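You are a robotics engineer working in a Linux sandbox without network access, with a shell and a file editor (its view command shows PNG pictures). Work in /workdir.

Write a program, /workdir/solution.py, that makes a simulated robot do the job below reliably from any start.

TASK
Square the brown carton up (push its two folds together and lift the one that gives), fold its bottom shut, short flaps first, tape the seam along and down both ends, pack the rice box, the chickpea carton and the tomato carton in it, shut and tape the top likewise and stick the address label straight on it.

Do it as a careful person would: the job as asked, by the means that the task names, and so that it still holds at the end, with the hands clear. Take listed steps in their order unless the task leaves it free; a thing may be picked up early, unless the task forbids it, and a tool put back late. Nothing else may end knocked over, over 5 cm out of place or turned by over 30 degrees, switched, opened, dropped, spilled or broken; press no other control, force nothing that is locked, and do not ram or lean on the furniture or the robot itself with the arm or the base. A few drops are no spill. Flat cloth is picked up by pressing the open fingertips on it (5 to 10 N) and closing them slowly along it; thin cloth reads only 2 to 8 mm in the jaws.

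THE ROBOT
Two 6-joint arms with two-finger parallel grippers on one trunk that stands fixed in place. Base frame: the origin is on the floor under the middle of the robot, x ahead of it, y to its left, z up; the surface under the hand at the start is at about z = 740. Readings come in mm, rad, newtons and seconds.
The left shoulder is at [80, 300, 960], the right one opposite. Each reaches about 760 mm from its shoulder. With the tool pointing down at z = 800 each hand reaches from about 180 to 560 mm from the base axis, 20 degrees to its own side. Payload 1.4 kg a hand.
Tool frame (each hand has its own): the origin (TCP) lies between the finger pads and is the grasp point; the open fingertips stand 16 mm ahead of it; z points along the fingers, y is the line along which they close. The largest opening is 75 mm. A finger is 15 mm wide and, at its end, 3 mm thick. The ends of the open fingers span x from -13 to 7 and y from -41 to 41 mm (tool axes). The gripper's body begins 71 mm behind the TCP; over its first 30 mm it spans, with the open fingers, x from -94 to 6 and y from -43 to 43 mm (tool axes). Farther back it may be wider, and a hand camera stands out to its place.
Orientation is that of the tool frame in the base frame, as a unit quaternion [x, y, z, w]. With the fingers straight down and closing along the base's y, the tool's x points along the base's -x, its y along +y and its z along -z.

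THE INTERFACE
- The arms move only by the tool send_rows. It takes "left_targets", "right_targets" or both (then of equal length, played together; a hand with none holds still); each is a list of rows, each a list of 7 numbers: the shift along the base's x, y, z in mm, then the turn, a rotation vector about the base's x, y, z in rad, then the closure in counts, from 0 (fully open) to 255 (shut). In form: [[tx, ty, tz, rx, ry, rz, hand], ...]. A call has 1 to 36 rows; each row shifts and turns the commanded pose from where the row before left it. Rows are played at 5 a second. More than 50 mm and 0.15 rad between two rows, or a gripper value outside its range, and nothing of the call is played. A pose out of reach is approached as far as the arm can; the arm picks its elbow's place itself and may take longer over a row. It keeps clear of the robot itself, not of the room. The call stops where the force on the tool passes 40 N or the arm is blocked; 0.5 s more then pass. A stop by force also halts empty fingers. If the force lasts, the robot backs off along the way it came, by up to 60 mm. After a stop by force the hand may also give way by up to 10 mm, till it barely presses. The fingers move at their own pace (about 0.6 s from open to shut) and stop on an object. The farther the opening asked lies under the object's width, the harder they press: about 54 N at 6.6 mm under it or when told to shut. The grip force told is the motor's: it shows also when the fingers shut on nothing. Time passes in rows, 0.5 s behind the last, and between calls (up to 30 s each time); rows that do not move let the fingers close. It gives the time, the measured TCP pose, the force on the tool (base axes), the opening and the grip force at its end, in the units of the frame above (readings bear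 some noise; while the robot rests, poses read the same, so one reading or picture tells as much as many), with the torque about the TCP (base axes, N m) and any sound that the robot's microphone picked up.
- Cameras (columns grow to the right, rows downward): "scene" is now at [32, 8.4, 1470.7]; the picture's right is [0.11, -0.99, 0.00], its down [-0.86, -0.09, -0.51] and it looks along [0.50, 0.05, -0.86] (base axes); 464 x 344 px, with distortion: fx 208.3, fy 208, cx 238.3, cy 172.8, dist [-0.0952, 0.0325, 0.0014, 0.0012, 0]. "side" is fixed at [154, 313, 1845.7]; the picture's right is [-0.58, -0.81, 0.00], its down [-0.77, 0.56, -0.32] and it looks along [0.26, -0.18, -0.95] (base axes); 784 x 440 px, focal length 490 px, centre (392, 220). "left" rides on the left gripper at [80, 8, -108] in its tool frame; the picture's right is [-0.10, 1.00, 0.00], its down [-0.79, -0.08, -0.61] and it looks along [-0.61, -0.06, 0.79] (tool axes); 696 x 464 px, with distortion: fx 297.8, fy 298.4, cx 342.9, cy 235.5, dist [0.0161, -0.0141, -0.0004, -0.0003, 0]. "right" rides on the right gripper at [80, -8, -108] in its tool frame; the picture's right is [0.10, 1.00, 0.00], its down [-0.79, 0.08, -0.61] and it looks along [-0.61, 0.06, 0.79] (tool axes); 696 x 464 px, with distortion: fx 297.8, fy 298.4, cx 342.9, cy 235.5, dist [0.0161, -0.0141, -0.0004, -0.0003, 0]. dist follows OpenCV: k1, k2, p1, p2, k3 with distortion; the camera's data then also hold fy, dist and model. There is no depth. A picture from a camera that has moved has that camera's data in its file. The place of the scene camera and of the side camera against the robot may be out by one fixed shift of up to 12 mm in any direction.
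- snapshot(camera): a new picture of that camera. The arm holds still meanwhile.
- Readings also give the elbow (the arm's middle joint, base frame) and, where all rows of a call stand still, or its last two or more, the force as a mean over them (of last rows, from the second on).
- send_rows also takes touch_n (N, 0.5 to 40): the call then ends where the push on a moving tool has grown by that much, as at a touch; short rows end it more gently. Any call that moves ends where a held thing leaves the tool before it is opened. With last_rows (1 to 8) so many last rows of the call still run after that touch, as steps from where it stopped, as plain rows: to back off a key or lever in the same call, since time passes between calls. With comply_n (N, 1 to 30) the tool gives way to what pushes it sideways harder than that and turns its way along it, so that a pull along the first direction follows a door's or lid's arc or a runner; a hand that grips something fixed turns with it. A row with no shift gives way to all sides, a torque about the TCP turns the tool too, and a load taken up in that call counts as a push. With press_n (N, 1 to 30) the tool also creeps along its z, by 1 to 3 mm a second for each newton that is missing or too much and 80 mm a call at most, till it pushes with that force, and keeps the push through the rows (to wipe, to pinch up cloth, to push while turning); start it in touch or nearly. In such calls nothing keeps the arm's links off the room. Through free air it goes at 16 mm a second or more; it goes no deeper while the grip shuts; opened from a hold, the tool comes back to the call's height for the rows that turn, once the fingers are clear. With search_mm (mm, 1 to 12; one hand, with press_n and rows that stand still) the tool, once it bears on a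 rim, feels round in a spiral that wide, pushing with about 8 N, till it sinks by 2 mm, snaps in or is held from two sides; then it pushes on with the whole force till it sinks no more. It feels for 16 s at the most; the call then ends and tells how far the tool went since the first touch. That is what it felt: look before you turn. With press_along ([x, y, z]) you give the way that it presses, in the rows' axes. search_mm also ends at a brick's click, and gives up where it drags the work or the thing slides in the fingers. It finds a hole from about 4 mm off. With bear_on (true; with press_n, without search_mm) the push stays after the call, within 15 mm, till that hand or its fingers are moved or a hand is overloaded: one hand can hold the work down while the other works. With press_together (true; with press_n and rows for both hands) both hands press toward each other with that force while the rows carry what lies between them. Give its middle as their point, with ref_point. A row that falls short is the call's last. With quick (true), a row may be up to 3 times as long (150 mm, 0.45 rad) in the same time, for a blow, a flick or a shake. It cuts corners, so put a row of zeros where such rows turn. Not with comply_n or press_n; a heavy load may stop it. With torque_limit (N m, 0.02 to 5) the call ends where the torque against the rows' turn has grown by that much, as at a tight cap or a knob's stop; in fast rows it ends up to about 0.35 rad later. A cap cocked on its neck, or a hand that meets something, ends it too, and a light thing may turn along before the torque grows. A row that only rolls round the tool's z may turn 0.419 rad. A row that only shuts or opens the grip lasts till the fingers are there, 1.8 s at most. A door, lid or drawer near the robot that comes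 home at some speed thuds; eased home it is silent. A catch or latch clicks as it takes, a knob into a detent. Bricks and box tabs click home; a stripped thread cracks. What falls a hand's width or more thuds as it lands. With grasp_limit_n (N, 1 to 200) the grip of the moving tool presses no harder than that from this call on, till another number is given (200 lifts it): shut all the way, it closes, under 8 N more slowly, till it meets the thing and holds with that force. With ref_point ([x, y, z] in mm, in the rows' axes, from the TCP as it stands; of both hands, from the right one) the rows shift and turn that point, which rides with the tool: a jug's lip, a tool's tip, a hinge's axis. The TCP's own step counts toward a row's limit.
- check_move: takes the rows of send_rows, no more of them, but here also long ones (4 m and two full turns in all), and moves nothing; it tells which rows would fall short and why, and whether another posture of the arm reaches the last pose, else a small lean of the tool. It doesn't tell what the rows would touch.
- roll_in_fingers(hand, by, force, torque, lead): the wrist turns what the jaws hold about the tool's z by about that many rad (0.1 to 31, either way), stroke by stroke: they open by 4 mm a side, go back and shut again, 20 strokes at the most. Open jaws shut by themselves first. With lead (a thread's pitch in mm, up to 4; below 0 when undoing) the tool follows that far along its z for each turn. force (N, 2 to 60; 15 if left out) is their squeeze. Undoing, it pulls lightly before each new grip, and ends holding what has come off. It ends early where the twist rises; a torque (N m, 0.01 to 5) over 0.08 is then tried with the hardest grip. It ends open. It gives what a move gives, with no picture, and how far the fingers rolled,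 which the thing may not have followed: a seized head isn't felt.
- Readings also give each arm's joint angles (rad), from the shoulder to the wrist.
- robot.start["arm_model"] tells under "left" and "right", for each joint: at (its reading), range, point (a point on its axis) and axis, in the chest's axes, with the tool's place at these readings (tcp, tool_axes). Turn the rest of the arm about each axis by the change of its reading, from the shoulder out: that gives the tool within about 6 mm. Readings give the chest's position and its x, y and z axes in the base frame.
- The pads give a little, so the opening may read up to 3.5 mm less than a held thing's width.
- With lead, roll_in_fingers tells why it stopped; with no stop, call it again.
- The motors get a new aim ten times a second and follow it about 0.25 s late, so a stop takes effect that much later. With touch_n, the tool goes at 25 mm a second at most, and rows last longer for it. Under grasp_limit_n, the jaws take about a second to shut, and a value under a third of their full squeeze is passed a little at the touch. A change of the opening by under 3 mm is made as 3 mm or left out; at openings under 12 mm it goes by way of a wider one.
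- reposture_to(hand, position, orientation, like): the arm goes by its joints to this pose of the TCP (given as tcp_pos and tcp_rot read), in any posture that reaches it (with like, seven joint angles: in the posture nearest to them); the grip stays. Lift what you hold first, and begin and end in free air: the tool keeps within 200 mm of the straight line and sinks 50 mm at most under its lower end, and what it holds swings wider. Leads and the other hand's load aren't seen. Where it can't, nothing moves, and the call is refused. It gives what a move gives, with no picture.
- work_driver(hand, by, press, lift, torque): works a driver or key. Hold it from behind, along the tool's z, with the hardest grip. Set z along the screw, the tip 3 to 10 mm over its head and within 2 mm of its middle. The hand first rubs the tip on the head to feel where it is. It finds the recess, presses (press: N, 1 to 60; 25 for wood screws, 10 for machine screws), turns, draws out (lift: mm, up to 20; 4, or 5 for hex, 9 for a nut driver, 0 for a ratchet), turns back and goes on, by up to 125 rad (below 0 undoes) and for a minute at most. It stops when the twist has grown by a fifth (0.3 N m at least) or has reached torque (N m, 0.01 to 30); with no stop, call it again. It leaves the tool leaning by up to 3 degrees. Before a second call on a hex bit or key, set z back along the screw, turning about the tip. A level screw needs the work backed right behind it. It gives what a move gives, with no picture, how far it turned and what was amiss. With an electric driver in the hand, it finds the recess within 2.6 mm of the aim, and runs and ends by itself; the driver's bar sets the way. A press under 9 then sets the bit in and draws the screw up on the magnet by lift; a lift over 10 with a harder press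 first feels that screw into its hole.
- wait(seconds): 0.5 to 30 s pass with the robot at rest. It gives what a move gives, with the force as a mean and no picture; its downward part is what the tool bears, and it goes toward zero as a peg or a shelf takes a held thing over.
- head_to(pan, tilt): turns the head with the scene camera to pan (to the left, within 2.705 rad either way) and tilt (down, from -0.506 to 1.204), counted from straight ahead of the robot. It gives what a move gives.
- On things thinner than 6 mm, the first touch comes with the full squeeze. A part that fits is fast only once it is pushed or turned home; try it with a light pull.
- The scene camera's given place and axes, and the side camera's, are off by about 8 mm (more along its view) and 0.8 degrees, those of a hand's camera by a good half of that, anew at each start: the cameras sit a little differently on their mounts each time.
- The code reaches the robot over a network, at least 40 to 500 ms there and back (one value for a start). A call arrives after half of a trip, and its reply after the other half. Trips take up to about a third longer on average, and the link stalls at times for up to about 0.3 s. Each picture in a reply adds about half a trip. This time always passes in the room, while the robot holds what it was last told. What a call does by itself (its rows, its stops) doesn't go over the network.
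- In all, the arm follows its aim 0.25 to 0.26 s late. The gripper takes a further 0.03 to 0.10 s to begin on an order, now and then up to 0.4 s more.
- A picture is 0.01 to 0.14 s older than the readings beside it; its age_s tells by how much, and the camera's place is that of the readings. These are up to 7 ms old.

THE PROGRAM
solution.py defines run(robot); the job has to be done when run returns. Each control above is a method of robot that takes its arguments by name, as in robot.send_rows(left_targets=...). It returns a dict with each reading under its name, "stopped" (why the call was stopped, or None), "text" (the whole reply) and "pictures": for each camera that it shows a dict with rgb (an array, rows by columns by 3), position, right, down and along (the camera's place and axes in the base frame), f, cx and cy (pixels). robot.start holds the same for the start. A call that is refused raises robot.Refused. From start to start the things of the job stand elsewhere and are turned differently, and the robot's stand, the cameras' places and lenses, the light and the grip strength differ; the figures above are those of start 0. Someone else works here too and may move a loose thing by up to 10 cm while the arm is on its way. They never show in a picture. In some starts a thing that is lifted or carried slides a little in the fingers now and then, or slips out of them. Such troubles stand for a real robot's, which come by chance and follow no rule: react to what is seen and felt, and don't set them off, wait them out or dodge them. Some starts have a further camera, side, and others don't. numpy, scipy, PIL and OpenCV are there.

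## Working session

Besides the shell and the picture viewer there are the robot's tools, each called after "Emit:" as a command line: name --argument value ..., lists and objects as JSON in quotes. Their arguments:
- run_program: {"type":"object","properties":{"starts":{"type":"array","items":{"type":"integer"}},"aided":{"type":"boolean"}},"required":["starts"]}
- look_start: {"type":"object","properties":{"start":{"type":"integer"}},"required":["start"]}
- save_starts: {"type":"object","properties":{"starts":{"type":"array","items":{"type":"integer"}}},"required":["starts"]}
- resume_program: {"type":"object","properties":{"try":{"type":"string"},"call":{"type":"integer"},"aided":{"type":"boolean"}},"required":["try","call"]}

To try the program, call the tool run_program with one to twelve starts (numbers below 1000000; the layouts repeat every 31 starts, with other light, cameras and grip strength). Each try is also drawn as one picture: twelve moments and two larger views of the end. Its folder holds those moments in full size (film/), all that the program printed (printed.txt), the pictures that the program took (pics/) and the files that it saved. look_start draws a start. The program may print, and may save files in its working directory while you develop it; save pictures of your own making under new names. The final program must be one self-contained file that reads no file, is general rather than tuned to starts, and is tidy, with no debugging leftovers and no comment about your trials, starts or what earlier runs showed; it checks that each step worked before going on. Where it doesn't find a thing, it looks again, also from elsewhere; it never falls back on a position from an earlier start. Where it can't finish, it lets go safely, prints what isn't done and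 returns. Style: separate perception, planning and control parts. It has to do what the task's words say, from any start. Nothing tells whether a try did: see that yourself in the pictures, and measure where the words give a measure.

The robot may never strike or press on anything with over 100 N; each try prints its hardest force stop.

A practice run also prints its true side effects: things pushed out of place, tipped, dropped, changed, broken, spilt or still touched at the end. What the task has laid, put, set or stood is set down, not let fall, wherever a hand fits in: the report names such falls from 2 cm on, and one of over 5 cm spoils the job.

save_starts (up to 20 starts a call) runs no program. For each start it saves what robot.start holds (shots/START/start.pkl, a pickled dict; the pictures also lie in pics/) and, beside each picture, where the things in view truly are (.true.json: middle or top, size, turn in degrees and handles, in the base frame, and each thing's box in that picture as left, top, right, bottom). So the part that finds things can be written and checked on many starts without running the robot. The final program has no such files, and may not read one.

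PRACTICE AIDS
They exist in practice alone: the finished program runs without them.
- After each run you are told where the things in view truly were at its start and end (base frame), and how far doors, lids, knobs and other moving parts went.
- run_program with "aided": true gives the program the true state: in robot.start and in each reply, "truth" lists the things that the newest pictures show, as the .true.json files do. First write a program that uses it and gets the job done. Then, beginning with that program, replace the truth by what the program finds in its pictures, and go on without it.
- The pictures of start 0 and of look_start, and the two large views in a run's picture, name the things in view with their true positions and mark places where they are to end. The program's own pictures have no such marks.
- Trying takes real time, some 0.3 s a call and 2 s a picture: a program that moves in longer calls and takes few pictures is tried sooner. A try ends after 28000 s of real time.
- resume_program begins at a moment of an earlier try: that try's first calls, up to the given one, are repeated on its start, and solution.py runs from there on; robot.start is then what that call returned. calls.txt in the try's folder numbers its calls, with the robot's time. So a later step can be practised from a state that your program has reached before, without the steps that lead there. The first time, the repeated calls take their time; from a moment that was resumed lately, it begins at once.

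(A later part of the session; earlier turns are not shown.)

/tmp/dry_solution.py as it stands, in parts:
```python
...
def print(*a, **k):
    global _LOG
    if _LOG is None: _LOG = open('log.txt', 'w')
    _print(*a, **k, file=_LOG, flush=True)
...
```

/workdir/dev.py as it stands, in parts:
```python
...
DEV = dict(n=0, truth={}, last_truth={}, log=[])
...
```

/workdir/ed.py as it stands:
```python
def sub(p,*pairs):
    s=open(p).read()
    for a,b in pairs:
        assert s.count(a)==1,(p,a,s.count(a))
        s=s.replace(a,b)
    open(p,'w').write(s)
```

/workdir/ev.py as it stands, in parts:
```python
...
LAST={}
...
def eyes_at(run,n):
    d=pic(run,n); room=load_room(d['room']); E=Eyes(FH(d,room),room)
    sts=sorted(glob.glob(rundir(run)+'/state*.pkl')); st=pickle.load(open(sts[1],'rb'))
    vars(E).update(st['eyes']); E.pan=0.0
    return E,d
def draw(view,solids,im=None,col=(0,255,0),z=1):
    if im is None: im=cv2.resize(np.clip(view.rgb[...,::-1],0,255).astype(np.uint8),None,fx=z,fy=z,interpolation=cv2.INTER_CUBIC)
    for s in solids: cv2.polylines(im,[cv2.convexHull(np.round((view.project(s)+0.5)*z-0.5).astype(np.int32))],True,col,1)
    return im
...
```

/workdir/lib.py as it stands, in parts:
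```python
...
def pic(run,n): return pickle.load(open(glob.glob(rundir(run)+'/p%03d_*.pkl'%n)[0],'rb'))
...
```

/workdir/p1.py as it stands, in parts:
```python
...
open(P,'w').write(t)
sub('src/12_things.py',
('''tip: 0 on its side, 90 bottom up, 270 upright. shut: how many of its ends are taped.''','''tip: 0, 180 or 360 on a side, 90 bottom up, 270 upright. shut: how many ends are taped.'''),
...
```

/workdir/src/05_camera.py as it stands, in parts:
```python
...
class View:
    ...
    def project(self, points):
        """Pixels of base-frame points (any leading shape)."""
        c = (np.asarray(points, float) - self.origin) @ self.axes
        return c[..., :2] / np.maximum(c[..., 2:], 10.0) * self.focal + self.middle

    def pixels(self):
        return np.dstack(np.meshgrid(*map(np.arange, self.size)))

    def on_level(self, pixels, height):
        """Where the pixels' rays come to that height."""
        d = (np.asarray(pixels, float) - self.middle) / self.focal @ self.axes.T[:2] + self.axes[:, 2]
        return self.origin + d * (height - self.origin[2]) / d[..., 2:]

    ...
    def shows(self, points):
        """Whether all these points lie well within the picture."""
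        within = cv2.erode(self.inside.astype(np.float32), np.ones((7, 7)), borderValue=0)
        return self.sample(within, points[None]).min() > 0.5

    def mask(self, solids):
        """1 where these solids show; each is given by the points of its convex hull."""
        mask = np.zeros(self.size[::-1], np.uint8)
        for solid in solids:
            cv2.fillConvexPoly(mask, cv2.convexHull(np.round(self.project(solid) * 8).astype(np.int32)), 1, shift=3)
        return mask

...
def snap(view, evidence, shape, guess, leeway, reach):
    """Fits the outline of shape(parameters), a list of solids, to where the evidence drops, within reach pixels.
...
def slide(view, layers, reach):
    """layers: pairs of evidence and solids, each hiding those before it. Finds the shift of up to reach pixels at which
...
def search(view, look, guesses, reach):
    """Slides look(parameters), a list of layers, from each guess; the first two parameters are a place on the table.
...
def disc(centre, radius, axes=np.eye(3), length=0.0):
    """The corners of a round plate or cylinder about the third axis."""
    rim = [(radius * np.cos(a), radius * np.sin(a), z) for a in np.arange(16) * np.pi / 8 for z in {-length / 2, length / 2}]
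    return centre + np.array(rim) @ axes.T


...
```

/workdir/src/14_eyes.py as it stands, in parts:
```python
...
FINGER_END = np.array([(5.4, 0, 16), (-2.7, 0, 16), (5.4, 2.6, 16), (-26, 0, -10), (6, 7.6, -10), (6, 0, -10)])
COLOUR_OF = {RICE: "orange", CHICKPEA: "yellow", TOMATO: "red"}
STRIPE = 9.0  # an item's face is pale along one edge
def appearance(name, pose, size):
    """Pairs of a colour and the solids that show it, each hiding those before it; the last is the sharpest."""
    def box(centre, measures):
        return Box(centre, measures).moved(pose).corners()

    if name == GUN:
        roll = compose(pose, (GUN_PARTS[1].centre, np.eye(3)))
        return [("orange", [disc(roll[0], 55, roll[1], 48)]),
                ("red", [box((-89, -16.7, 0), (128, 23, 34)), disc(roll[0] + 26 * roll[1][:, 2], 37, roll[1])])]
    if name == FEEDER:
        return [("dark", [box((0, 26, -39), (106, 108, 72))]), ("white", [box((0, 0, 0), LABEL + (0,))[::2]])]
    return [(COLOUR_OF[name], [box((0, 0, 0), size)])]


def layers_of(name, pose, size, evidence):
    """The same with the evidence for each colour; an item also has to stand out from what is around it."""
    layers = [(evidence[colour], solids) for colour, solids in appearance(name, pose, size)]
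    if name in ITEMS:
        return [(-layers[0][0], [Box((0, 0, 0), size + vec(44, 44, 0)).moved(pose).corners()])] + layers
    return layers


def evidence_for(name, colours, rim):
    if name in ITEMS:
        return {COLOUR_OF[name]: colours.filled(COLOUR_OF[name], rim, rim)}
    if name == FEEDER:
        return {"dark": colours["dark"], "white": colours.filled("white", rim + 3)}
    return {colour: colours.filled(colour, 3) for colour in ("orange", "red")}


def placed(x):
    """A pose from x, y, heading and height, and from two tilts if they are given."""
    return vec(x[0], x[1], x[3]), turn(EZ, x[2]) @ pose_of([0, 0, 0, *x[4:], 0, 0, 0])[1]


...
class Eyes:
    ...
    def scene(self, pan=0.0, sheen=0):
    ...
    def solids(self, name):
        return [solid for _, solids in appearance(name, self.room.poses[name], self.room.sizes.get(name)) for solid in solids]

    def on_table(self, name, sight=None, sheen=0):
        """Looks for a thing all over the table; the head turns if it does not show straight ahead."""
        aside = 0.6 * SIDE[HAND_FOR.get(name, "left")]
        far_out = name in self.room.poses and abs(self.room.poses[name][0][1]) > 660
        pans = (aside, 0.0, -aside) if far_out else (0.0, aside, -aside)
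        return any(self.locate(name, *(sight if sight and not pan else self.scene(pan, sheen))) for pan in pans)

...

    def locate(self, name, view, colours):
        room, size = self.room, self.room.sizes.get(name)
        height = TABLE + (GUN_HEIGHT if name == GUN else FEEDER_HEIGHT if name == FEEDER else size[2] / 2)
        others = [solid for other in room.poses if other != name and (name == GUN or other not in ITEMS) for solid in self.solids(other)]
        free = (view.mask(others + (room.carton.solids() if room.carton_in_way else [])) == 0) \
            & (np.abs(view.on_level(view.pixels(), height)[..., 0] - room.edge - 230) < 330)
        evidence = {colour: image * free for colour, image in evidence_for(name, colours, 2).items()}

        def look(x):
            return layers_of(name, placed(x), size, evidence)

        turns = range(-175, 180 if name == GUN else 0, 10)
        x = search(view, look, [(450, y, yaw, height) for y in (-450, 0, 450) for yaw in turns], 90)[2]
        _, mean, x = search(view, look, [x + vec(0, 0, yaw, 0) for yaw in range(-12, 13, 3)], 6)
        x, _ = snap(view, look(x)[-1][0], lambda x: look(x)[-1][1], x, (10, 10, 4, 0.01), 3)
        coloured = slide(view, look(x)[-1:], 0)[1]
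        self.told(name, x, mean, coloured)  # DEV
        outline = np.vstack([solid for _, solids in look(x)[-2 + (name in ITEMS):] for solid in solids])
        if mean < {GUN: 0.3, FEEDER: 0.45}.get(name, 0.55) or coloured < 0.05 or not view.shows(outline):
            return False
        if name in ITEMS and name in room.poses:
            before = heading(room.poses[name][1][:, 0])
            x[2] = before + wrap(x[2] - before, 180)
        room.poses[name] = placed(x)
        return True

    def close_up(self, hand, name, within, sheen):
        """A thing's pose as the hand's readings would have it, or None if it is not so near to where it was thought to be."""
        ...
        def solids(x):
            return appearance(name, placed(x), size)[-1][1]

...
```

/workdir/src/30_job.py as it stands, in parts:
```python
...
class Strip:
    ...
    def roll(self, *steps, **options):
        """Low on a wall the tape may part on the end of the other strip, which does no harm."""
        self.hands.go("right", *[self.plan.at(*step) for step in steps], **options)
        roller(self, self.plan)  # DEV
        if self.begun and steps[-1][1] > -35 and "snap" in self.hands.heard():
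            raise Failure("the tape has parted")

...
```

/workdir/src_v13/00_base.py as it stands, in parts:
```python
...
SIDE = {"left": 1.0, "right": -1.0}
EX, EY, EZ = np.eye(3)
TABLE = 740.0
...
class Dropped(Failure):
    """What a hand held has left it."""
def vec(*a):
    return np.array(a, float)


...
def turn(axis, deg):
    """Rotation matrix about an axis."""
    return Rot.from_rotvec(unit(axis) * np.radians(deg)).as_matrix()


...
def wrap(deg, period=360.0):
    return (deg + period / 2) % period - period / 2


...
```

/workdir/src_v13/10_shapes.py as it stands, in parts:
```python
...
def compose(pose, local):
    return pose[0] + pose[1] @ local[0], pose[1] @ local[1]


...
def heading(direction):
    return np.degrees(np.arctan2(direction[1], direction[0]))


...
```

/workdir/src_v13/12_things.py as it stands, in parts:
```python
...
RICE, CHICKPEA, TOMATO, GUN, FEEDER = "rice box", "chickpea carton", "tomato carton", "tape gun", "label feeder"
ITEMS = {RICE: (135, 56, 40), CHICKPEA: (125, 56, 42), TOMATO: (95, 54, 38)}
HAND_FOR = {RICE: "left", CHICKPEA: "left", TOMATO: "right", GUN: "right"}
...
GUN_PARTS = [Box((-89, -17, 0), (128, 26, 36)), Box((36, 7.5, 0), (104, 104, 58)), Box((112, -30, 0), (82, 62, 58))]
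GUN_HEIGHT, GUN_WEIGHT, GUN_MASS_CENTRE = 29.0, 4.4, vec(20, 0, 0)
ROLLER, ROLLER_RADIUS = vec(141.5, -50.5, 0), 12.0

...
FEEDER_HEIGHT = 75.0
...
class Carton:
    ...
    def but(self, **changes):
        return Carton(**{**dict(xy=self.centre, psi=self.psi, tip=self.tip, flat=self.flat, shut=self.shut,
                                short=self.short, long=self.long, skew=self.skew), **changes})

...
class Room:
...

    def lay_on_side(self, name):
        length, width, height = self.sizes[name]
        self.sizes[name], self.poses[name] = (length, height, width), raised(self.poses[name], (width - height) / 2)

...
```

```bash
cd /workdir && python3 - <<'E'
exec(open('ev.py').read())
for run,n in (('101_start366',185),('101_start366',186),('101_start366',200),('101_start366',206),('093_start332',213),('101_start373',307)):
    d=pic(run,n); print(run,n,[v for k,v in d['truth'].items() if 'gun' in k])
E
python3 crop.py 270 40 430 180 4 3 101_start366:185 101_start366:200 093_start332:213; sed -n 311,445p src/30_job.py
```

```text
101_start366 185 []
101_start366 186 []
101_start366 200 []
101_start366 206 []
093_start332 213 [{'name': 'red tape gun', 'centre': [479.0, -579.0, 789.0], 'size': [307.0, 125.0, 58.0], 'yaw': 85.0, 'tilt': 90, 'foot_top_z': [676.0, 903.0], 'handles': [[471.0, -672.0, 772.0]]}]
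101_start373 307 []
            for name in [name for name in (*ITEMS, GUN) if name in room.poses]:
                self.clear_away(name, np.vstack([Workplace.ZONE, free.spheres()]))
        plan = self.approach(lambda: planner(room, goal))
        (start, end), before = plan.ends, room.carton
        H.play(plan.paths, speed=60)
        tumbling = goal.tip != before.tip
        way = [start, raised(start, 5)] + plan.way + [raised(end, k) for k in (4, 0, -2, -4)]
        if H.carry(way, plan.at, plan.force, plan.SLACK):
            H.play({h: [plan.at(h, raised(end, -4), 6), plan.at(h, end, plan.OUTSIDE + 12)] for h in HANDS}, speed=40)
            H.settle(*HANDS)
            self.confirm(goal, *goal.other_ways_up() * tumbling)
            return
        line, middle = unit(H.tip("left") - H.tip("right")) * vec(1, 1, 0), (H.tip("left") + H.tip("right")) / 2
        H.play({h: [(H.pose(h)[0] + line * SIDE[h] * 75, H.pose(h)[1])] for h in HANDS}, speed=120, rest=3)
        H.settle(*HANDS)
        states = [c.but(xy=middle, psi=heading(line)) for c in [before] + before.other_ways_up() * tumbling]
        self.eyes.find_carton(*states)
        self.rest(*HANDS)
        self.eyes.find_carton(*states)
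        raise Dropped("the carton has left the hands")

    def bring(self, goal):
        for _ in range(3):
            if self.room.carton.distance(goal) > 22:
                self.transfer(carrying, goal)

    def bring_for(self, planner, places, enough):
        """Leaves the carton where it is if a plan fits there, or else brings it to the first place where one does."""
        room = self.room
        cartons = [room.carton] + [room.carton.but(xy=xy, psi=psi) for xy, psi in places if xy[0] > room.edge + 65]
        self.bring(fittest((planner(room.imagined(carton)) for carton in cartons), enough).carton)
        self.rest(*HANDS)

    def tumble(self, planner, start, goal):
        """Gives the carton a quarter turn, from where it is if that is about the start and the hands can do it there."""
        room = self.room
        if room.carton.distance(start) > 70 or planner(room.imagined(room.carton, GUN, *ITEMS), goal).fit < 0.15:
            self.bring(start)
        self.transfer(planner, goal)

    def stand(self):
        room, place = self.room, self.workplace
        if room.carton.tip == 0:
            self.tumble(Standing, place.side, place.standing)

    def turn_over(self):
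        room = self.room
        if room.carton.tip == 90:
            self.turning = fittest((Turning(room, xy) for xy in Turning.PLACES), 0.55).checked()
            self.tumble(Carrying, self.turning.first, self.turning.side)
        if room.carton.tip != 270:
            self.tumble(Carrying, self.turning.side.but(tip=room.carton.tip), self.turning.upright)

    # ---- flaps

    def arrived(self, hand, pose, what):
        if self.hands.pose(hand)[0][2] > pose[0][2] + 20:
            raise Failure("a %s flap did not go down" % what)

    def fold_short(self):
        H, room, angles = self.hands, self.room, np.linspace(-22, 152, 11)
        for _ in range(3):
            if abs(room.carton.skew) > 7 or Creasing(room, angles).fit < 0.1:
                self.transfer(carrying, self.workplace.standing)
        plan = self.approach(lambda: Creasing(room, angles))
        paths, room.carton = plan.paths, plan.carton
        H.play({h: paths[h][:4] for h in HANDS}, speed=30)
        self.eyes.peek()  # DEV
        H.play({h: paths[h][4:] for h in HANDS}, speed=70)
        for hand in HANDS:
            self.arrived(hand, paths[hand][-1], "short")
            H.go(hand, *short_flap_path(hand, room.carton, Creasing.HOME), speed=60, rest=1)
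            self.eyes.peek()  # DEV
            H.go(hand, paths[hand][-1], speed=80)
        H.play({h: paths[h][-2:3:-2] + [raised(paths[h][2], 50)] for h in HANDS}, speed=120)
        H.settle(*HANDS)
        self.confirm(room.carton.but(short=Carton.CREASED))

    def fold_long(self):
        room = self.room
        if max(room.carton.long) == 0:
            self.bring_for(Closing, Taping.PLACES, 0.6)
        for away in (-1, 1):
            if room.carton.long[away > 0] == 0:
                self.bring_for(lambda imagined: Bending(imagined, away), Taping.PLACES, 0.25)
                self.bend(away)
            if room.carton.long[away > 0] < Carton.FOLDED:
                self.fold(HeldFolding if away > 0 and room.carton.tip == 90 else lambda r: Folding(r, away))

    def fold(self, planner):
        H = self.hands
        self.bring_for(planner, Taping.PLACES, 0.25)
        plan = self.approach(lambda: planner(self.room))
        if "right" in plan.paths:
            down = plan.paths["right"]
            H.go("right", down[1], pressed(down[2], 4), speed=60)
            H.bear("right", down[3], 10)
        H.go("left", plan.paths["left"][1], *plan.arc, speed=70)
        self.crease(plan)

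    def bend(self, away):
        H, plan = self.hands, self.approach(lambda: Bending(self.room, away))
        H.go("left", plan.at(0), speed=60, rest=1)
        width = H.grip("left", 0, rest=4, grasp_limit_n=200)
        self.eyes.peek()  # DEV
        if width > 8:
            H.grip("left", plan.opening)
            H.go("left", plan.at(0, 55), speed=80)
            raise Failure("a long flap is not between the fingers")
        H.go("left", *[plan.at(angle) for angle in plan.ANGLES], speed=50, rest=2)
        self.eyes.peek()  # DEV
        H.go("left", plan.at(58), plan.at(Carton.BENT), speed=60)
        H.grip("left", 36)
        H.go("left", plan.at(Carton.BENT, 55), speed=80)
        H.settle("left")
        self.rest("left")
        self.confirm(plan.carton.with_long_flap(away, Carton.BENT), plan.carton)

    def crease(self, plan):
        """Presses a long flap home and lets it go."""
        H, pose = self.hands, plan.arc[-1][:2]
        H.bear("left", pose, 10)
        self.eyes.peek()  # DEV
        self.arrived("left", pose, "long")
        if H.pose("left")[0][2] < pose[0][2] - 22:
            raise Failure("a long flap is not under the fingertips")
        H.play({hand: [H.goal[hand], raised(H.goal[hand], 80)] for hand in plan.paths}, speed=120)
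        H.settle(*plan.paths)
        self.rest(*HANDS)
        self.confirm(plan.carton.with_long_flap(plan.away, Carton.FOLDED))
        if self.room.carton.distance(plan.carton) > 45:
            self.room.carton = self.room.carton.with_long_flap(plan.away, Carton.BENT)
            raise Failure("the carton has slid from under the fingertips")

    def spread(self):
```

View /workdir/v/a.png

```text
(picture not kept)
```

```bash
cd /workdir && diff -rq src src_v13; sed -n 100,165p dev.py; cat src/20_control.py
```

```text
Files src/05_camera.py and src_v13/05_camera.py differ
Files src/14_eyes.py and src_v13/14_eyes.py differ
Files src/30_job.py and src_v13/30_job.py differ
Eyes.count, Eyes.told, Eyes.told_carton, Eyes.told_roller, Eyes.peek = _count, _told, _told_carton, _told_roller, _peek
class DryEyes:
    def __init__(s, H, room): s.H, s.room, s.mounts, s.labelled = H, room, {}, False
    def check_hand(s, hand): pass
    def survey(s):
        T = {t['name']: t for t in s.H.robot.start['truth']}; room = s.room
        for n in list(ITEMS) + [GUN, FEEDER]: t = T[TNAME.get(n, n)]; room.poses[n] = np.array(t['centre']), turn(EZ, t['yaw'])
        room.carton = true_carton(T, Carton((0, 0), 90, flat=True))[0]
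        room.edge = float(min(EDGES, key=lambda e: np.linalg.norm(room.poses[FEEDER][0][:2] - e[:2]))[2])
        print('   edge', room.edge)
    def find(s, n): pass
    def on_table(s, n): return True
    def label_close_up(s, g): s.H.robot.width = 0; return g
    def close_up(s, hand, n, within):
        s.H.robot.width = 2 * s.room.parts(n)[0].half[1] - 1
        return s.room.poses[n]
    def share(s, hand, colour, solid): return 0.2
    def find_carton(s, *states):
        if states: s.room.carton = states[0]
        return 0
    def carton_moved(s): return False
    def find_roller(s, *a): return None
    def taped_share(s): return 1.0
    def find_label(s):
        was, s.labelled = s.labelled, True
        return 1 if was else None
    def peek(s): pass
def true_roller(H, c, T):
    g = compose(H.pose('right'), inverse(TAPING_GRASP)); t = T.get('red tape gun')
    if not t or 'handles' not in t: return None
    d = unit(np.array(t['handles'][0]) - t['centre']); d0 = unit(g[1] @ vec(-93.2, -17.6, 0)); Rt = Rot.from_rotvec(np.cross(d0, d)).as_matrix() @ g[1]
    return (true_carton(T, c)[0] or c).offsets(np.array(t['centre']) + Rt @ ROLLER)
def roller(strip, plan):
    if not DRY: print('     roller', plan.roller(strip.hands.pose('right')), 'off', plan.offset)
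if DRY: Eyes = DryEyes
def room_state(room):
    return dict(vars(room), carton=room.carton and {k: getattr(room.carton, k) for k in ('centre', 'psi', 'tip', 'flat', 'shut', 'short', 'long', 'skew')})
def load_room(room, st):
    vars(room).update(st); c = st['carton'] and dict(st['carton'])
    if c: c['tip'] = int(c['tip'])
    room.carton = c and Carton(c.pop('centre'), **c)
    return room
def mark(J, k, label=''):
    st = dict(k=k, hands={k: v for k, v in vars(J.hands).items() if k not in ('robot', 'room', 'read')}, room=room_state(J.room), holding=J.holding, gun_home=J.gun_home, packing=J.packing,
              workplace=J.workplace and (J.workplace.flat.centre, J.workplace.keep_clear, J.workplace.flat.psi), truth=DEV['truth'], eyes={k: v for k, v in vars(J.eyes).items() if k not in ('H', 'hands', 'room')})
    pickle.dump(st, open('state%03d.pkl' % DEV['n'], 'wb')); print('=== MARK', DEV['n'], 'step', k, label, 't', round(J.hands.read['clock']))
def resume(robot, run, call):
    import glob
    J = Job(robot); d = glob.glob('/workdir/runs/%s*' % run)[0]; st = pickle.load(open(d + '/state%03d.pkl' % call, 'rb'))
    vars(J.hands).update(st['hands']); load_room(J.room, st['room']); J.holding, J.gun_home, DEV['truth'] = st['holding'], st['gun_home'], st['truth']; vars(J.eyes).update(st['eyes']); J.packing = st['packing']
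    if st['workplace']: J.workplace = Workplace.__new__(Workplace); J.workplace.flat = Carton(st['workplace'][0], st['workplace'][2], flat=True); J.workplace.keep_clear = st['workplace'][1]; f = J.workplace.flat; m = f.centre + f.left * Squaring.OUTSIDE; J.workplace.side = Carton(m, f.psi, skew=18); J.workplace.standing = f.but(flat=False, tip=90, xy=(min(m[0], max(435, J.room.edge + 92)), m[1]))
    DEV['log'] = [x for x in pickle.load(open(d + '/reads.pkl', 'rb')) if x[0] <= call]; DEV['n'] = call
    return J, st['k']
def steps(J, first=0, last=99, tries=3):
    for k, (name, step) in list(enumerate(J.steps() + [('gun back', J.return_gun)]))[first:last + 1]:
        mark(J, k, name); J.persist(step, tries)
    mark(J, k + 1, 'end')
def run(robot):
    import traceback
    try: exp(robot)
    except BaseException: print('!!! ' + traceback.format_exc()[-700:])


# ---------------------------------------------------------------- control

class Hands:
    """Plays paths on both arms. A waypoint is a pose, with a list of (force, tool point) if the tool is to push."""

    def __init__(self, robot, room):
        self.robot, self.room = robot, room
        self.read = robot.start
        self.aim = {h: self.pose(h) for h in HANDS}
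        self.goal = dict(self.aim)
        self.closure = {h: 0 for h in HANDS}
        self.weight = {h: [] for h in HANDS}
        self.held = {h: NOTHING for h in HANDS}

    def load(self, hand, spheres=NOTHING, weight=()):
        """Tells what a hand holds: its spheres and its (force, point) in the tool frame."""
        self.held[hand], self.weight[hand] = spheres, list(weight)

    def pose(self, hand):
        return (np.array(self.read[hand + "_tcp_pos"], float),
                Rot.from_quat(self.read[hand + "_tcp_rot"]).as_matrix())

    def tip(self, hand):
        return compose(self.pose(hand), (TIP, np.eye(3)))[0]

    def span(self):
        return np.linalg.norm(self.tip("left") - self.tip("right"))

    def force(self, hand):  # DEV
        return np.array(self.read[hand + "_ft_force"], float)  # DEV

    def opening(self, hand):
        return float(self.read[hand + "_opening"])

    def heard(self):
        """The sounds of the last call."""
        return " ".join(line[6:] for line in self.read["text"].splitlines() if line.startswith("heard"))

    def set_opening(self, hand, mm):
        """The opening that the next rows of this hand ask for."""
        self.closure[hand] = int(np.clip(round(255 * (1 - mm / 75.0)), 0, 255))

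    def command(self, hand, waypoint):
        return ARM[hand].pushing(*waypoint[:2], self.weight[hand] + (waypoint[2] if len(waypoint) > 2 else []))

    def rows(self, paths, speed, spin):
        """Rows for each hand; the hands pass their waypoints together."""
        rows = {h: [] for h in paths}
        at = {h: self.aim[h] for h in paths}
        for k in range(max(len(p) for p in paths.values())):
            steps = {}
            for h, path in paths.items():
                p, R = self.command(h, path[min(k, len(path) - 1)])
                steps[h] = np.concatenate([p - at[h][0], rotvec(R @ at[h][1].T)])
                at[h] = p, R
            n = max(max(np.linalg.norm(s[:3]) / min(speed / 5, 48), np.linalg.norm(s[3:]) / min(spin / 5, 0.145))
                    for s in steps.values())
            n = max(1, int(np.ceil(n - 1e-6)))
            for h, s in steps.items():
                rows[h] += [s / n] * n
        return rows

    def send(self, rows, **options):
        """One call of the robot. True if all rows were played."""
        self.read = self.robot.send_rows(**options, **{
            h + "_targets": [[float(x) for x in row] + [self.closure[h]] for row in r] for h, r in rows.items()})
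        ended = bool(self.read["stopped"]) or "out of reach" in self.read["text"]
        for h, r in rows.items():
            if ended or "press_n" in options:
                self.aim[h] = self.goal[h] = self.pose(h)
            else:
                for row in r:
                    self.aim[h] = self.aim[h][0] + row[:3], Rot.from_rotvec(row[3:]).as_matrix() @ self.aim[h][1]
        self.trace(rows)  # DEV
        for h in HANDS:
            if len(self.held[h]) and (self.opening(h) < 12 or "left the tool" in self.read["text"]):
                self.load(h)
                raise Dropped("the %s hand lost what it held" % h)
        return not ended

    def play(self, paths, speed=200.0, spin=0.7, rest=0, **options):
        """Moves the hands through their waypoints. True if they went all the way."""
        rows = {h: r + [np.zeros(6)] * rest for h, r in self.rows(paths, speed, spin).items()}
        self.goal.update({h: path[-1][:2] for h, path in paths.items()})
        return all(self.send({h: r[first:first + 36] for h, r in rows.items()}, **options)
                   for first in range(0, len(next(iter(rows.values()))), 36))

    def carry(self, poses, tool_for, force, slack):
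        """Both hands press on what is between them and take it through these poses, one to a row.
        False if they come closer by the slack: then it has left them."""
        spans = []
        for part in [poses[:1] * 8] + [poses[k:k + 5] for k in range(0, len(poses) - 1, 4)]:
            rows = {}
            for h in HANDS:
                way = [compose(tool_for(h, pose), compose(inverse(tool_for(h, part[0])), part[0])) for pose in part]
                rows[h] = [np.concatenate([b[0] - a[0], rotvec(b[1] @ a[1].T)]) for a, b in zip(way, way[1:])]
            middle = part[0][0] - self.pose("right")[0]
            through = self.send(rows, press_n=force, press_together=True, ref_point=middle.tolist())
            spans.append(self.span())
            self.tilt(part)  # DEV
            if not through or spans[-1] < max(spans[-3:]) - slack:
                print('   SLIP', np.array(spans))  # DEV
                return False
        print('   spans', np.array(spans).round().astype(int))  # DEV
        return True

    def go(self, hand, *waypoints, **options):
        return self.play({hand: list(waypoints)}, **options)

    def shift(self, hand, d, **options):
        return self.go(hand, (self.goal[hand][0] + d, self.goal[hand][1]), **options)

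    def bear(self, hand, pose, force):
        """Presses the fingertips down on what lies at about that pose, whatever its height."""
        for _ in range(2):
            self.go(hand, pressed(pose, force), speed=60, rest=1)
            pose = raised(pose, self.tip(hand)[2] - (pose[0] + pose[1] @ TIP)[2])

    def grip(self, hand, mm, rest=3, **options):
        """Opens or shuts the fingers where they are; gives the opening."""
        self.set_opening(hand, mm)
        self.send({hand: [np.zeros(6)] * (rest + 1)}, **options)
        return self.opening(hand)

    def settle(self, *hands):
        """In free air: lets the next rows make up what the tool lies off its goal."""
        for h in hands:
            self.aim[h] = self.command(h, self.pose(h))

    def trim(self, hand, normal):
        """In touch: lets the next rows make up what the tool lies off its goal, but for the way along the normal."""
        (p, R), (aim_p, aim_R), (goal_p, goal_R) = self.pose(hand), self.aim[hand], self.goal[hand]
        off = p - goal_p
        self.aim[hand] = aim_p + off - normal * (off @ normal), R @ goal_R.T @ aim_R

    def spheres(self, hand):
        return spheres_at(hand, [self.pose(hand)], self.opening(hand), self.held[hand])[0]

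    def move(self, hand, pose, *without):
        """Takes a hand to a pose on a path that is clear of the room, but for the named things."""
        other = HANDS[hand == "left"]
        opening = max(self.opening(hand), 75 * (1 - self.closure[hand] / 255))
        for _ in range(2):
            q = route(hand, ARM[hand].joints(self.pose(hand)), ARM[hand].joints(pose), opening, self.held[hand],
                      self.room.boxes(*without), self.spheres(other))
            if q is None:
                raise Failure("no free way for the %s hand" % hand)
            through = self.play({hand: thinned(list(zip(*ARM[hand].place(q[:-1]))) + [pose])}, speed=240.0)
            self.settle(hand)
            if through or np.linalg.norm(self.pose(hand)[0] - pose[0]) < 12:
                self.goal[hand] = pose
                return
        raise Failure("the %s hand was held up on its way" % hand)

    def picture(self, camera):
        reply = self.robot.snapshot(camera=camera)
        self.seen(camera, reply)  # DEV
        return reply["pictures"][camera]


def thinned(poses):
    """Leaves out poses that are less than a row apart."""
    kept = [poses[0]]
    for pose, after in zip(poses[1:], poses[2:]):
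        if np.linalg.norm(after[0] - kept[-1][0]) > 46 or np.linalg.norm(rotvec(after[1] @ kept[-1][1].T)) > 0.135:
            kept.append(pose)
    return kept + poses[1:][-1:]
```

```bash
cd /workdir && python3 - <<'E'
exec(open('ed.py').read())
sub('dev.py',('def close_up(s, hand, n, within):','def close_up(s, hand, n, within, sheen):'),
('    def on_table(s, n): return True\n','    def on_table(s, n): return True\n    def on_edge(s, n): return False\n'))
s=open('src/14_eyes.py').read()
a=s.index('    def locate(self'); b=s.index('    def close_up(')
s=s[:a]+'''    def sighting(self, name, view, colours, posture=(np.zeros(3), np.eye(3))):
        """Where a thing shows best on the table in a posture: the evidence for it, whether it is plain, and its pose."""
        room, size = self.room, self.room.sizes.get(name)
        height = TABLE + (GUN_HEIGHT if name == GUN else FEEDER_HEIGHT if name == FEEDER else size[2] / 2)
        others = [solid for other in room.poses if other != name and (name == GUN or other not in ITEMS) for solid in self.solids(other)]
        free = (view.mask(others + (room.carton.solids() if room.carton_in_way else [])) == 0) \\
            & (np.abs(view.on_level(view.pixels(), height)[..., 0] - room.edge - 230) < 330)
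        evidence = {colour: image * free for colour, image in evidence_for(name, colours, 2).items()}

        def look(x):
            return layers_of(name, compose(placed(x), posture), size, evidence)

        turns = range(-175, 180 if name == GUN else 0, 10)
        x = search(view, look, [(450, y, yaw, height) for y in (-450, 0, 450) for yaw in turns], 90)[2]
        score, mean, x = search(view, look, [x + vec(0, 0, yaw, 0) for yaw in range(-12, 13, 3)], 6)
        x, _ = snap(view, look(x)[-1][0], lambda x: look(x)[-1][1], x, (10, 10, 4, 0.01), 3)
        coloured = slide(view, look(x)[-1:], 0)[1]
        self.told(name, x, mean, coloured, score)  # DEV
        corners = np.vstack([solid for _, solids in look(x)[-2 + (name in ITEMS):] for solid in solids])
        plain = mean >= {GUN: 0.3, FEEDER: 0.45}.get(name, 0.55) and coloured >= 0.05 and view.shows(corners)
        if name in ITEMS and name in room.poses:
            before = heading(room.poses[name][1][:, 1]) - 90
            x[2] = before + wrap(x[2] - before, 180)
        return score, plain, compose(placed(x), posture)

    def locate(self, name, view, colours):
        _, plain, pose = self.sighting(name, view, colours)
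        if plain:
            self.room.poses[name] = pose
        return plain

    def on_edge(self, name):
        """Whether a thing that fell has come to stand on an edge or an end."""
        sight = self.scene(0.3 * SIDE[HAND_FOR[name]])
        lying = self.sighting(name, *sight)[0]
        score, plain, pose = max((self.sighting(name, *sight, posture) for posture in self.room.postures(name)), key=lambda s: s[0])
        if plain and score > lying:
            self.room.poses[name] = pose
        return plain and score > lying

'''+s[b:]
open('src/14_eyes.py','w').write(s)
sub('src/14_eyes.py',
('''        roll = compose(pose, (GUN_PARTS[1].centre, np.eye(3)))
        return [("orange", [disc(roll[0], 55, roll[1], 48)]),
                ("red", [box((-89, -16.7, 0), (128, 23, 34)), disc(roll[0] + 26 * roll[1][:, 2], 37, roll[1])])]
''','''        centre, axes = compose(pose, (GUN_PARTS[1].centre, np.eye(3)))
        hub = [disc(centre + 26 * axes[:, 2], 37, axes)] if axes[:, 2] @ (HEAD - centre) > 0 else []
        return [("orange", [disc(centre, ROLL_RADIUS, axes, 48)]), ("red", [box((-89, -16.7, 0), (128, 23, 34))] + hub)]
'''),
('''COLOUR_OF = {''','''HEAD = vec(30, 0, 1470)
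COLOUR_OF = {'''))
sub('src/12_things.py',
('''ROLLER, ROLLER_RADIUS = vec(141.5, -50.5, 0), 12.0''','''ROLLER, ROLLER_RADIUS, ROLL_RADIUS = vec(141.5, -50.5, 0), 12.0, 55.0'''),
('''    def lay_on_side(self, name):''','''    def postures(self, name):
        """The ways in which a thing can stand, as poses in the frame in which it would lie."""
        if name in ITEMS:
            return [(EZ * (self.sizes[name][0] - self.sizes[name][2]) / 2, turn(EY, 90))]
        turns = [turn(EY, -nose_up) @ turn(EX, roll) for roll, nose_up in ((90, 6), (-90, 20), (-90, -5), (-90, -30))]
        return [(EZ * (ROLL_RADIUS - GUN_HEIGHT) - R @ GUN_PARTS[1].centre, R) for R in turns]

    def lay_on_side(self, name):'''))
E
cat > t_edge.py <<'E'
exec(open('/workdir/ev.py').read())
import re,time
cases=[]
for f in sorted(glob.glob('runs/*/log.txt')):
    run=f.split('/')[1]
    if int(run[:3])<75: continue
    L=open(f).read().split('\n')
    for i,l in enumerate(L):
        if l.startswith("!!! Dropped('the") and 'hand lost' in l:
            for j in range(i,min(i+14,len(L)-1)):
                m=re.match(r'\s*(\d+) picture scene',L[j])
                if m and L[j+1].strip().startswith('saw'):
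                    nm={'tape':GUN,'rice':RICE,'chic':CHICKPEA,'toma':TOMATO}[L[j+1].split()[1]]
                    cases.append((run,int(m.group(1)),nm)); break
print(len(cases)); ims=[]
for run,n,name in cases:
    try: E,d=eyes_at(run,n)
    except Exception as e: print(run,n,'skip',type(e)); continue
    if run=='101_start366': E.room.carton=E.room.carton.but(xy=(445.3,-55),psi=113.4)
    v,c=E.scene(); t0=time.time()
    ly=E.sighting(name,v,c); la=LAST['a']
    res=[E.sighting(name,v,c,p)+(LAST['a'],) for p in E.room.postures(name)]
    k=int(np.argmax([r[0] for r in res])); t=d['truth'].get({GUN:'red tape gun'}.get(name,name))
    print(run,n,name[:4],'lying',round(ly[0]),int(ly[1]),np.round(la[:2],2).tolist(),'| edge',[round(r[0]) for r in res],int(res[k][1]),np.round(res[k][3][:2],2).tolist(),'tilt',t and t['tilt'],'EDGE' if res[k][0]>ly[0] and res[k][1] else '',round(time.time()-t0,1))
    if res[k][0]>ly[0]*0.93:
        im=draw(v,[s for _,ss in appearance(name,res[k][2],E.room.sizes.get(name)) for s in ss],z=3); u,w=(v.project(res[k][2][0])*3).astype(int)
        im=np.pad(im,((150,150),(150,150),(0,0))); ims.append(im[w:w+300,u:u+300])
ims+=[ims[0]*0]*(-len(ims)%5)
cv2.imwrite('v/a.png',np.vstack([np.hstack(ims[i:i+5]) for i in range(0,len(ims),5)]))
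E
time python3 t_edge.py
```

```text
24
076_start200 31 toma lying 894 1 [0.75, 0.45] | edge [807] 1 [0.66, 0.31] tilt 0  0.6
077_start210 307 rice lying 830 1 [0.67, 0.39] | edge [363] 0 [0.31, -0.11] tilt 0  0.5
077_start210 341 chic lying 1070 1 [0.79, 0.7] | edge [782] 1 [0.66, 0.62] tilt 0  0.5
079_start221 435 tape lying 1204 1 [0.71, 0.63] | edge [573, 830, 639, 489] 1 [0.48, 0.48] tilt 0  3.0
079_start221 457 tape lying 33 0 [0.06, 0.0] | edge [20, 41, 43, 45] 0 [0.05, 0.0] tilt None  3.0
079_start225 30 toma lying 905 1 [0.77, 0.47] | edge [739] 1 [0.66, 0.37] tilt 0  0.5
079_start238 390 toma lying 873 1 [0.74, 0.43] | edge [599] 1 [0.56, 0.31] tilt 0  0.5
079_start238 405 toma lying 788 1 [0.76, 0.49] | edge [687] 1 [0.69, 0.41] tilt 0  0.5
081_start232 17 toma lying 753 1 [0.77, 0.56] | edge [538] 1 [0.6, 0.43] tilt 0  0.4
088_start232 16 chic lying 1082 1 [0.82, 0.81] | edge [540] 0 [0.47, 0.35] tilt 0  0.5
088_start232 42 toma lying 956 1 [0.82, 0.61] | edge [614] 1 [0.58, 0.37] tilt 0  0.5
088_start234 238 tape lying 47 0 [0.08, -0.0] | edge [76, 100, 97, 89] 0 [0.15, -0.03] tilt None  2.3
088_start249 617 tape lying 593 1 [0.57, 0.61] | edge [203, 247, 188, 167] 0 [0.23, 0.41] tilt None  2.4
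093_start314 321 rice lying 1633 1 [0.89, 0.8] | edge [1656] 1 [0.84, 0.72] tilt 0 EDGE 0.6
093_start319 369 toma lying 734 1 [0.68, 0.29] | edge [704] 1 [0.65, 0.24] tilt 90  0.5
093_start332 34 rice lying 953 1 [0.78, 0.62] | edge [511] 0 [0.41, 0.15] tilt 0  0.5
093_start332 213 tape lying 49 0 [0.04, 0.02] | edge [457, 703, 336, 199] 1 [0.65, 0.41] tilt 90 EDGE 2.6
101_start366 185 tape lying 266 1 [0.48, 0.96] | edge [456, 446, 732, 791] 1 [0.74, 0.77] tilt None EDGE 3.0
101_start371 417 tape lying 1380 1 [0.81, 0.74] | edge [536, 621, 574, 545] 1 [0.34, 0.49] tilt None  3.0
101_start372 188 tape lying 1448 0 [0.8, 0.73] | edge [747, 1067, 936, 602] 0 [0.56, 0.51] tilt 0  2.9
101_start373 33 tape lying 510 1 [0.51, 0.55] | edge [104, 136, 162, 167] 0 [0.21, 0.0] tilt None  2.5
101_start373 307 tape lying 68 0 [0.14, -0.0] | edge [110, 129, 150, 156] 0 [0.19, 0.0] tilt None  2.5
101_start377 368 toma lying 1355 1 [0.83, 0.62] | edge [974] 1 [0.64, 0.45] tilt 0  0.5
101_start377 383 toma lying 1362 1 [0.84, 0.62] | edge [969] 1 [0.63, 0.48] tilt 0  0.6
real	0m35.710s
user	0m34.525s
sys	0m0.266s
```

View /workdir/v/a.png

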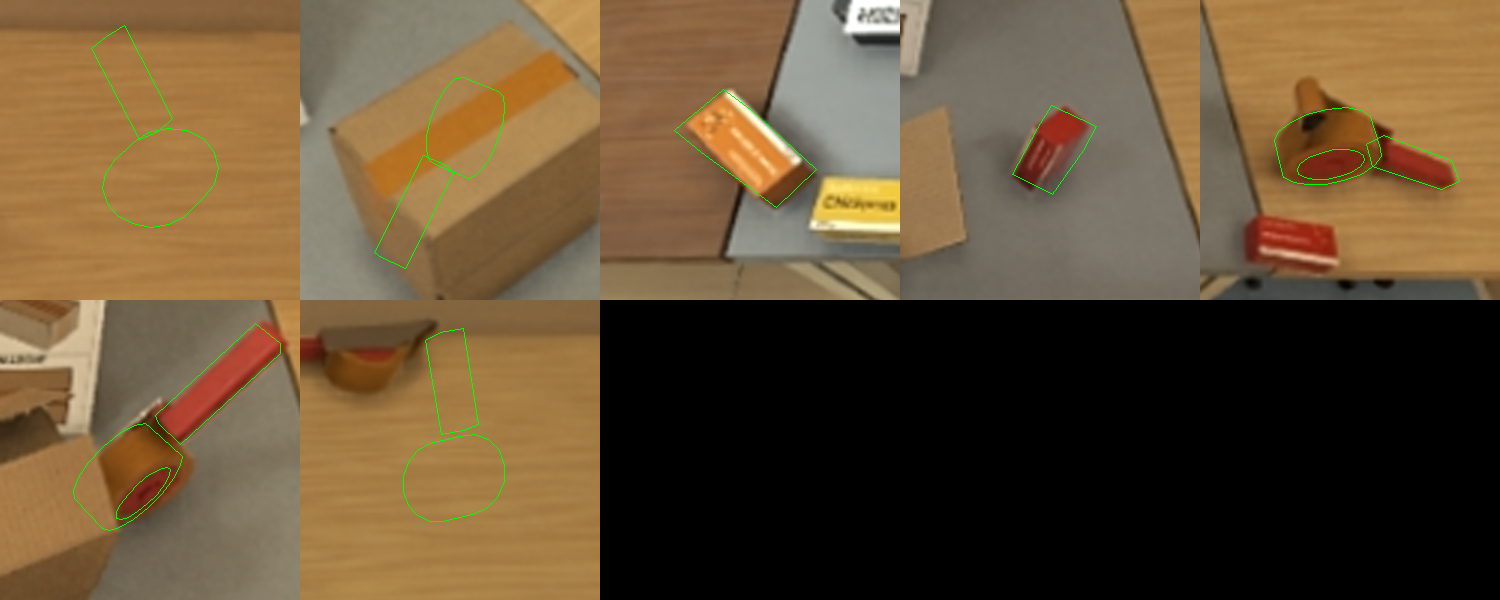

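```bash
cd /workdir && grep -n "ZONE" src/*.py | cut -c1-220; grep -n -A14 "^class Box" src/10_shapes.py; grep -n -A8 "^def clearance" src/10_shapes.py; cat ey.sh last.sh; cat e_y.py | head -40
```

```text
src/15_plans.py:359:    ZONE = Box((480, -70, TABLE + 22), (300, 540, 44)).spheres()  # stays free for the squared carton
src/15_plans.py:372:        self.keep_clear = np.vstack([self.ZONE, lane, np.vstack(sweeps) + vec(0, 0, 0, 10)])
src/30_job.py:190:    def ready(self, name, wanted, keep_clear=Workplace.ZONE):
src/30_job.py:312:                self.clear_away(name, np.vstack([Workplace.ZONE, free.spheres()]))
5:class Box:
6-    """An oriented box; axes is a rotation matrix or a heading in degrees."""
7-
8-    def __init__(self, centre, size, axes=0.0):
9-        self.centre, self.half = np.array(centre, float), np.array(size, float) / 2
10-        self.axes = turn(EZ, axes) if np.isscalar(axes) else axes
11-
12-    @property
13-    def pose(self):
14-        return self.centre, self.axes
15-
16-    def distance(self, points):
17-        d = np.abs((points - self.centre) @ self.axes) - self.half
18-        return np.linalg.norm(np.maximum(d, 0), axis=-1) + np.minimum(d.max(-1), 0)
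19-
100:def clearance(spheres, boxes):
101-    return min([np.min(b.distance(spheres[..., :3]) - spheres[..., 3]) for b in boxes] + [1e3])
102-
103-
104-def gap_between(one, other):
105-    """Least gap between two sets of spheres, for each leading index."""
106-    d = np.linalg.norm(one[..., :, None, :3] - other[..., None, :, :3], axis=-1)
107-    return np.min(d - one[..., :, None, 3] - other[..., None, :, 3], axis=(-1, -2))
108-
#!/bin/bash
cd /workdir; cat src/*.py dev.py e_y.py > solution.py; [ -n "$1" ] && echo "RUN,CALL='$1',$2" >> solution.py; [ -n "$3" ] && echo "$3" >> solution.py; true
#!/bin/bash
cd /workdir; d=$(ls -d runs/* | sort | tail -1); echo $d; grep -v picture $d/log.txt | sed -E 's/ +/ /g; s/array//g' | cut -c1-${2:-230} | tail -${1:-7}; date +%T
def fine(J):
    J.eyes.scene(); T=DEV['last_truth']; c=J.room.carton
    a=' '.join('%s=%.1f' % (''.join(w[0] for w in n.split()[2:]), t['now']) for n,t in sorted(T.items()) if 'now' in t and 'top' not in n)
    ends=[T.get('brown carton %s bottom flap'%s) for s in ('left','right')]
    print('   FINE',a,[c.offsets(np.array(e['pivot'])) if e else None for e in ends],[round(float(wrap(heading(np.array(e['axis']))-c.psi+90,180)),1) if e else None for e in ends],'tilt',T.get('brown carton',{}).get('tilt'))
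def exp(robot):
    J,k=resume(robot,RUN,CALL); H,room=J.hands,J.room
    Eyes.peek=lambda s: fine(J)
    steps(J,4,4,0.5)
```

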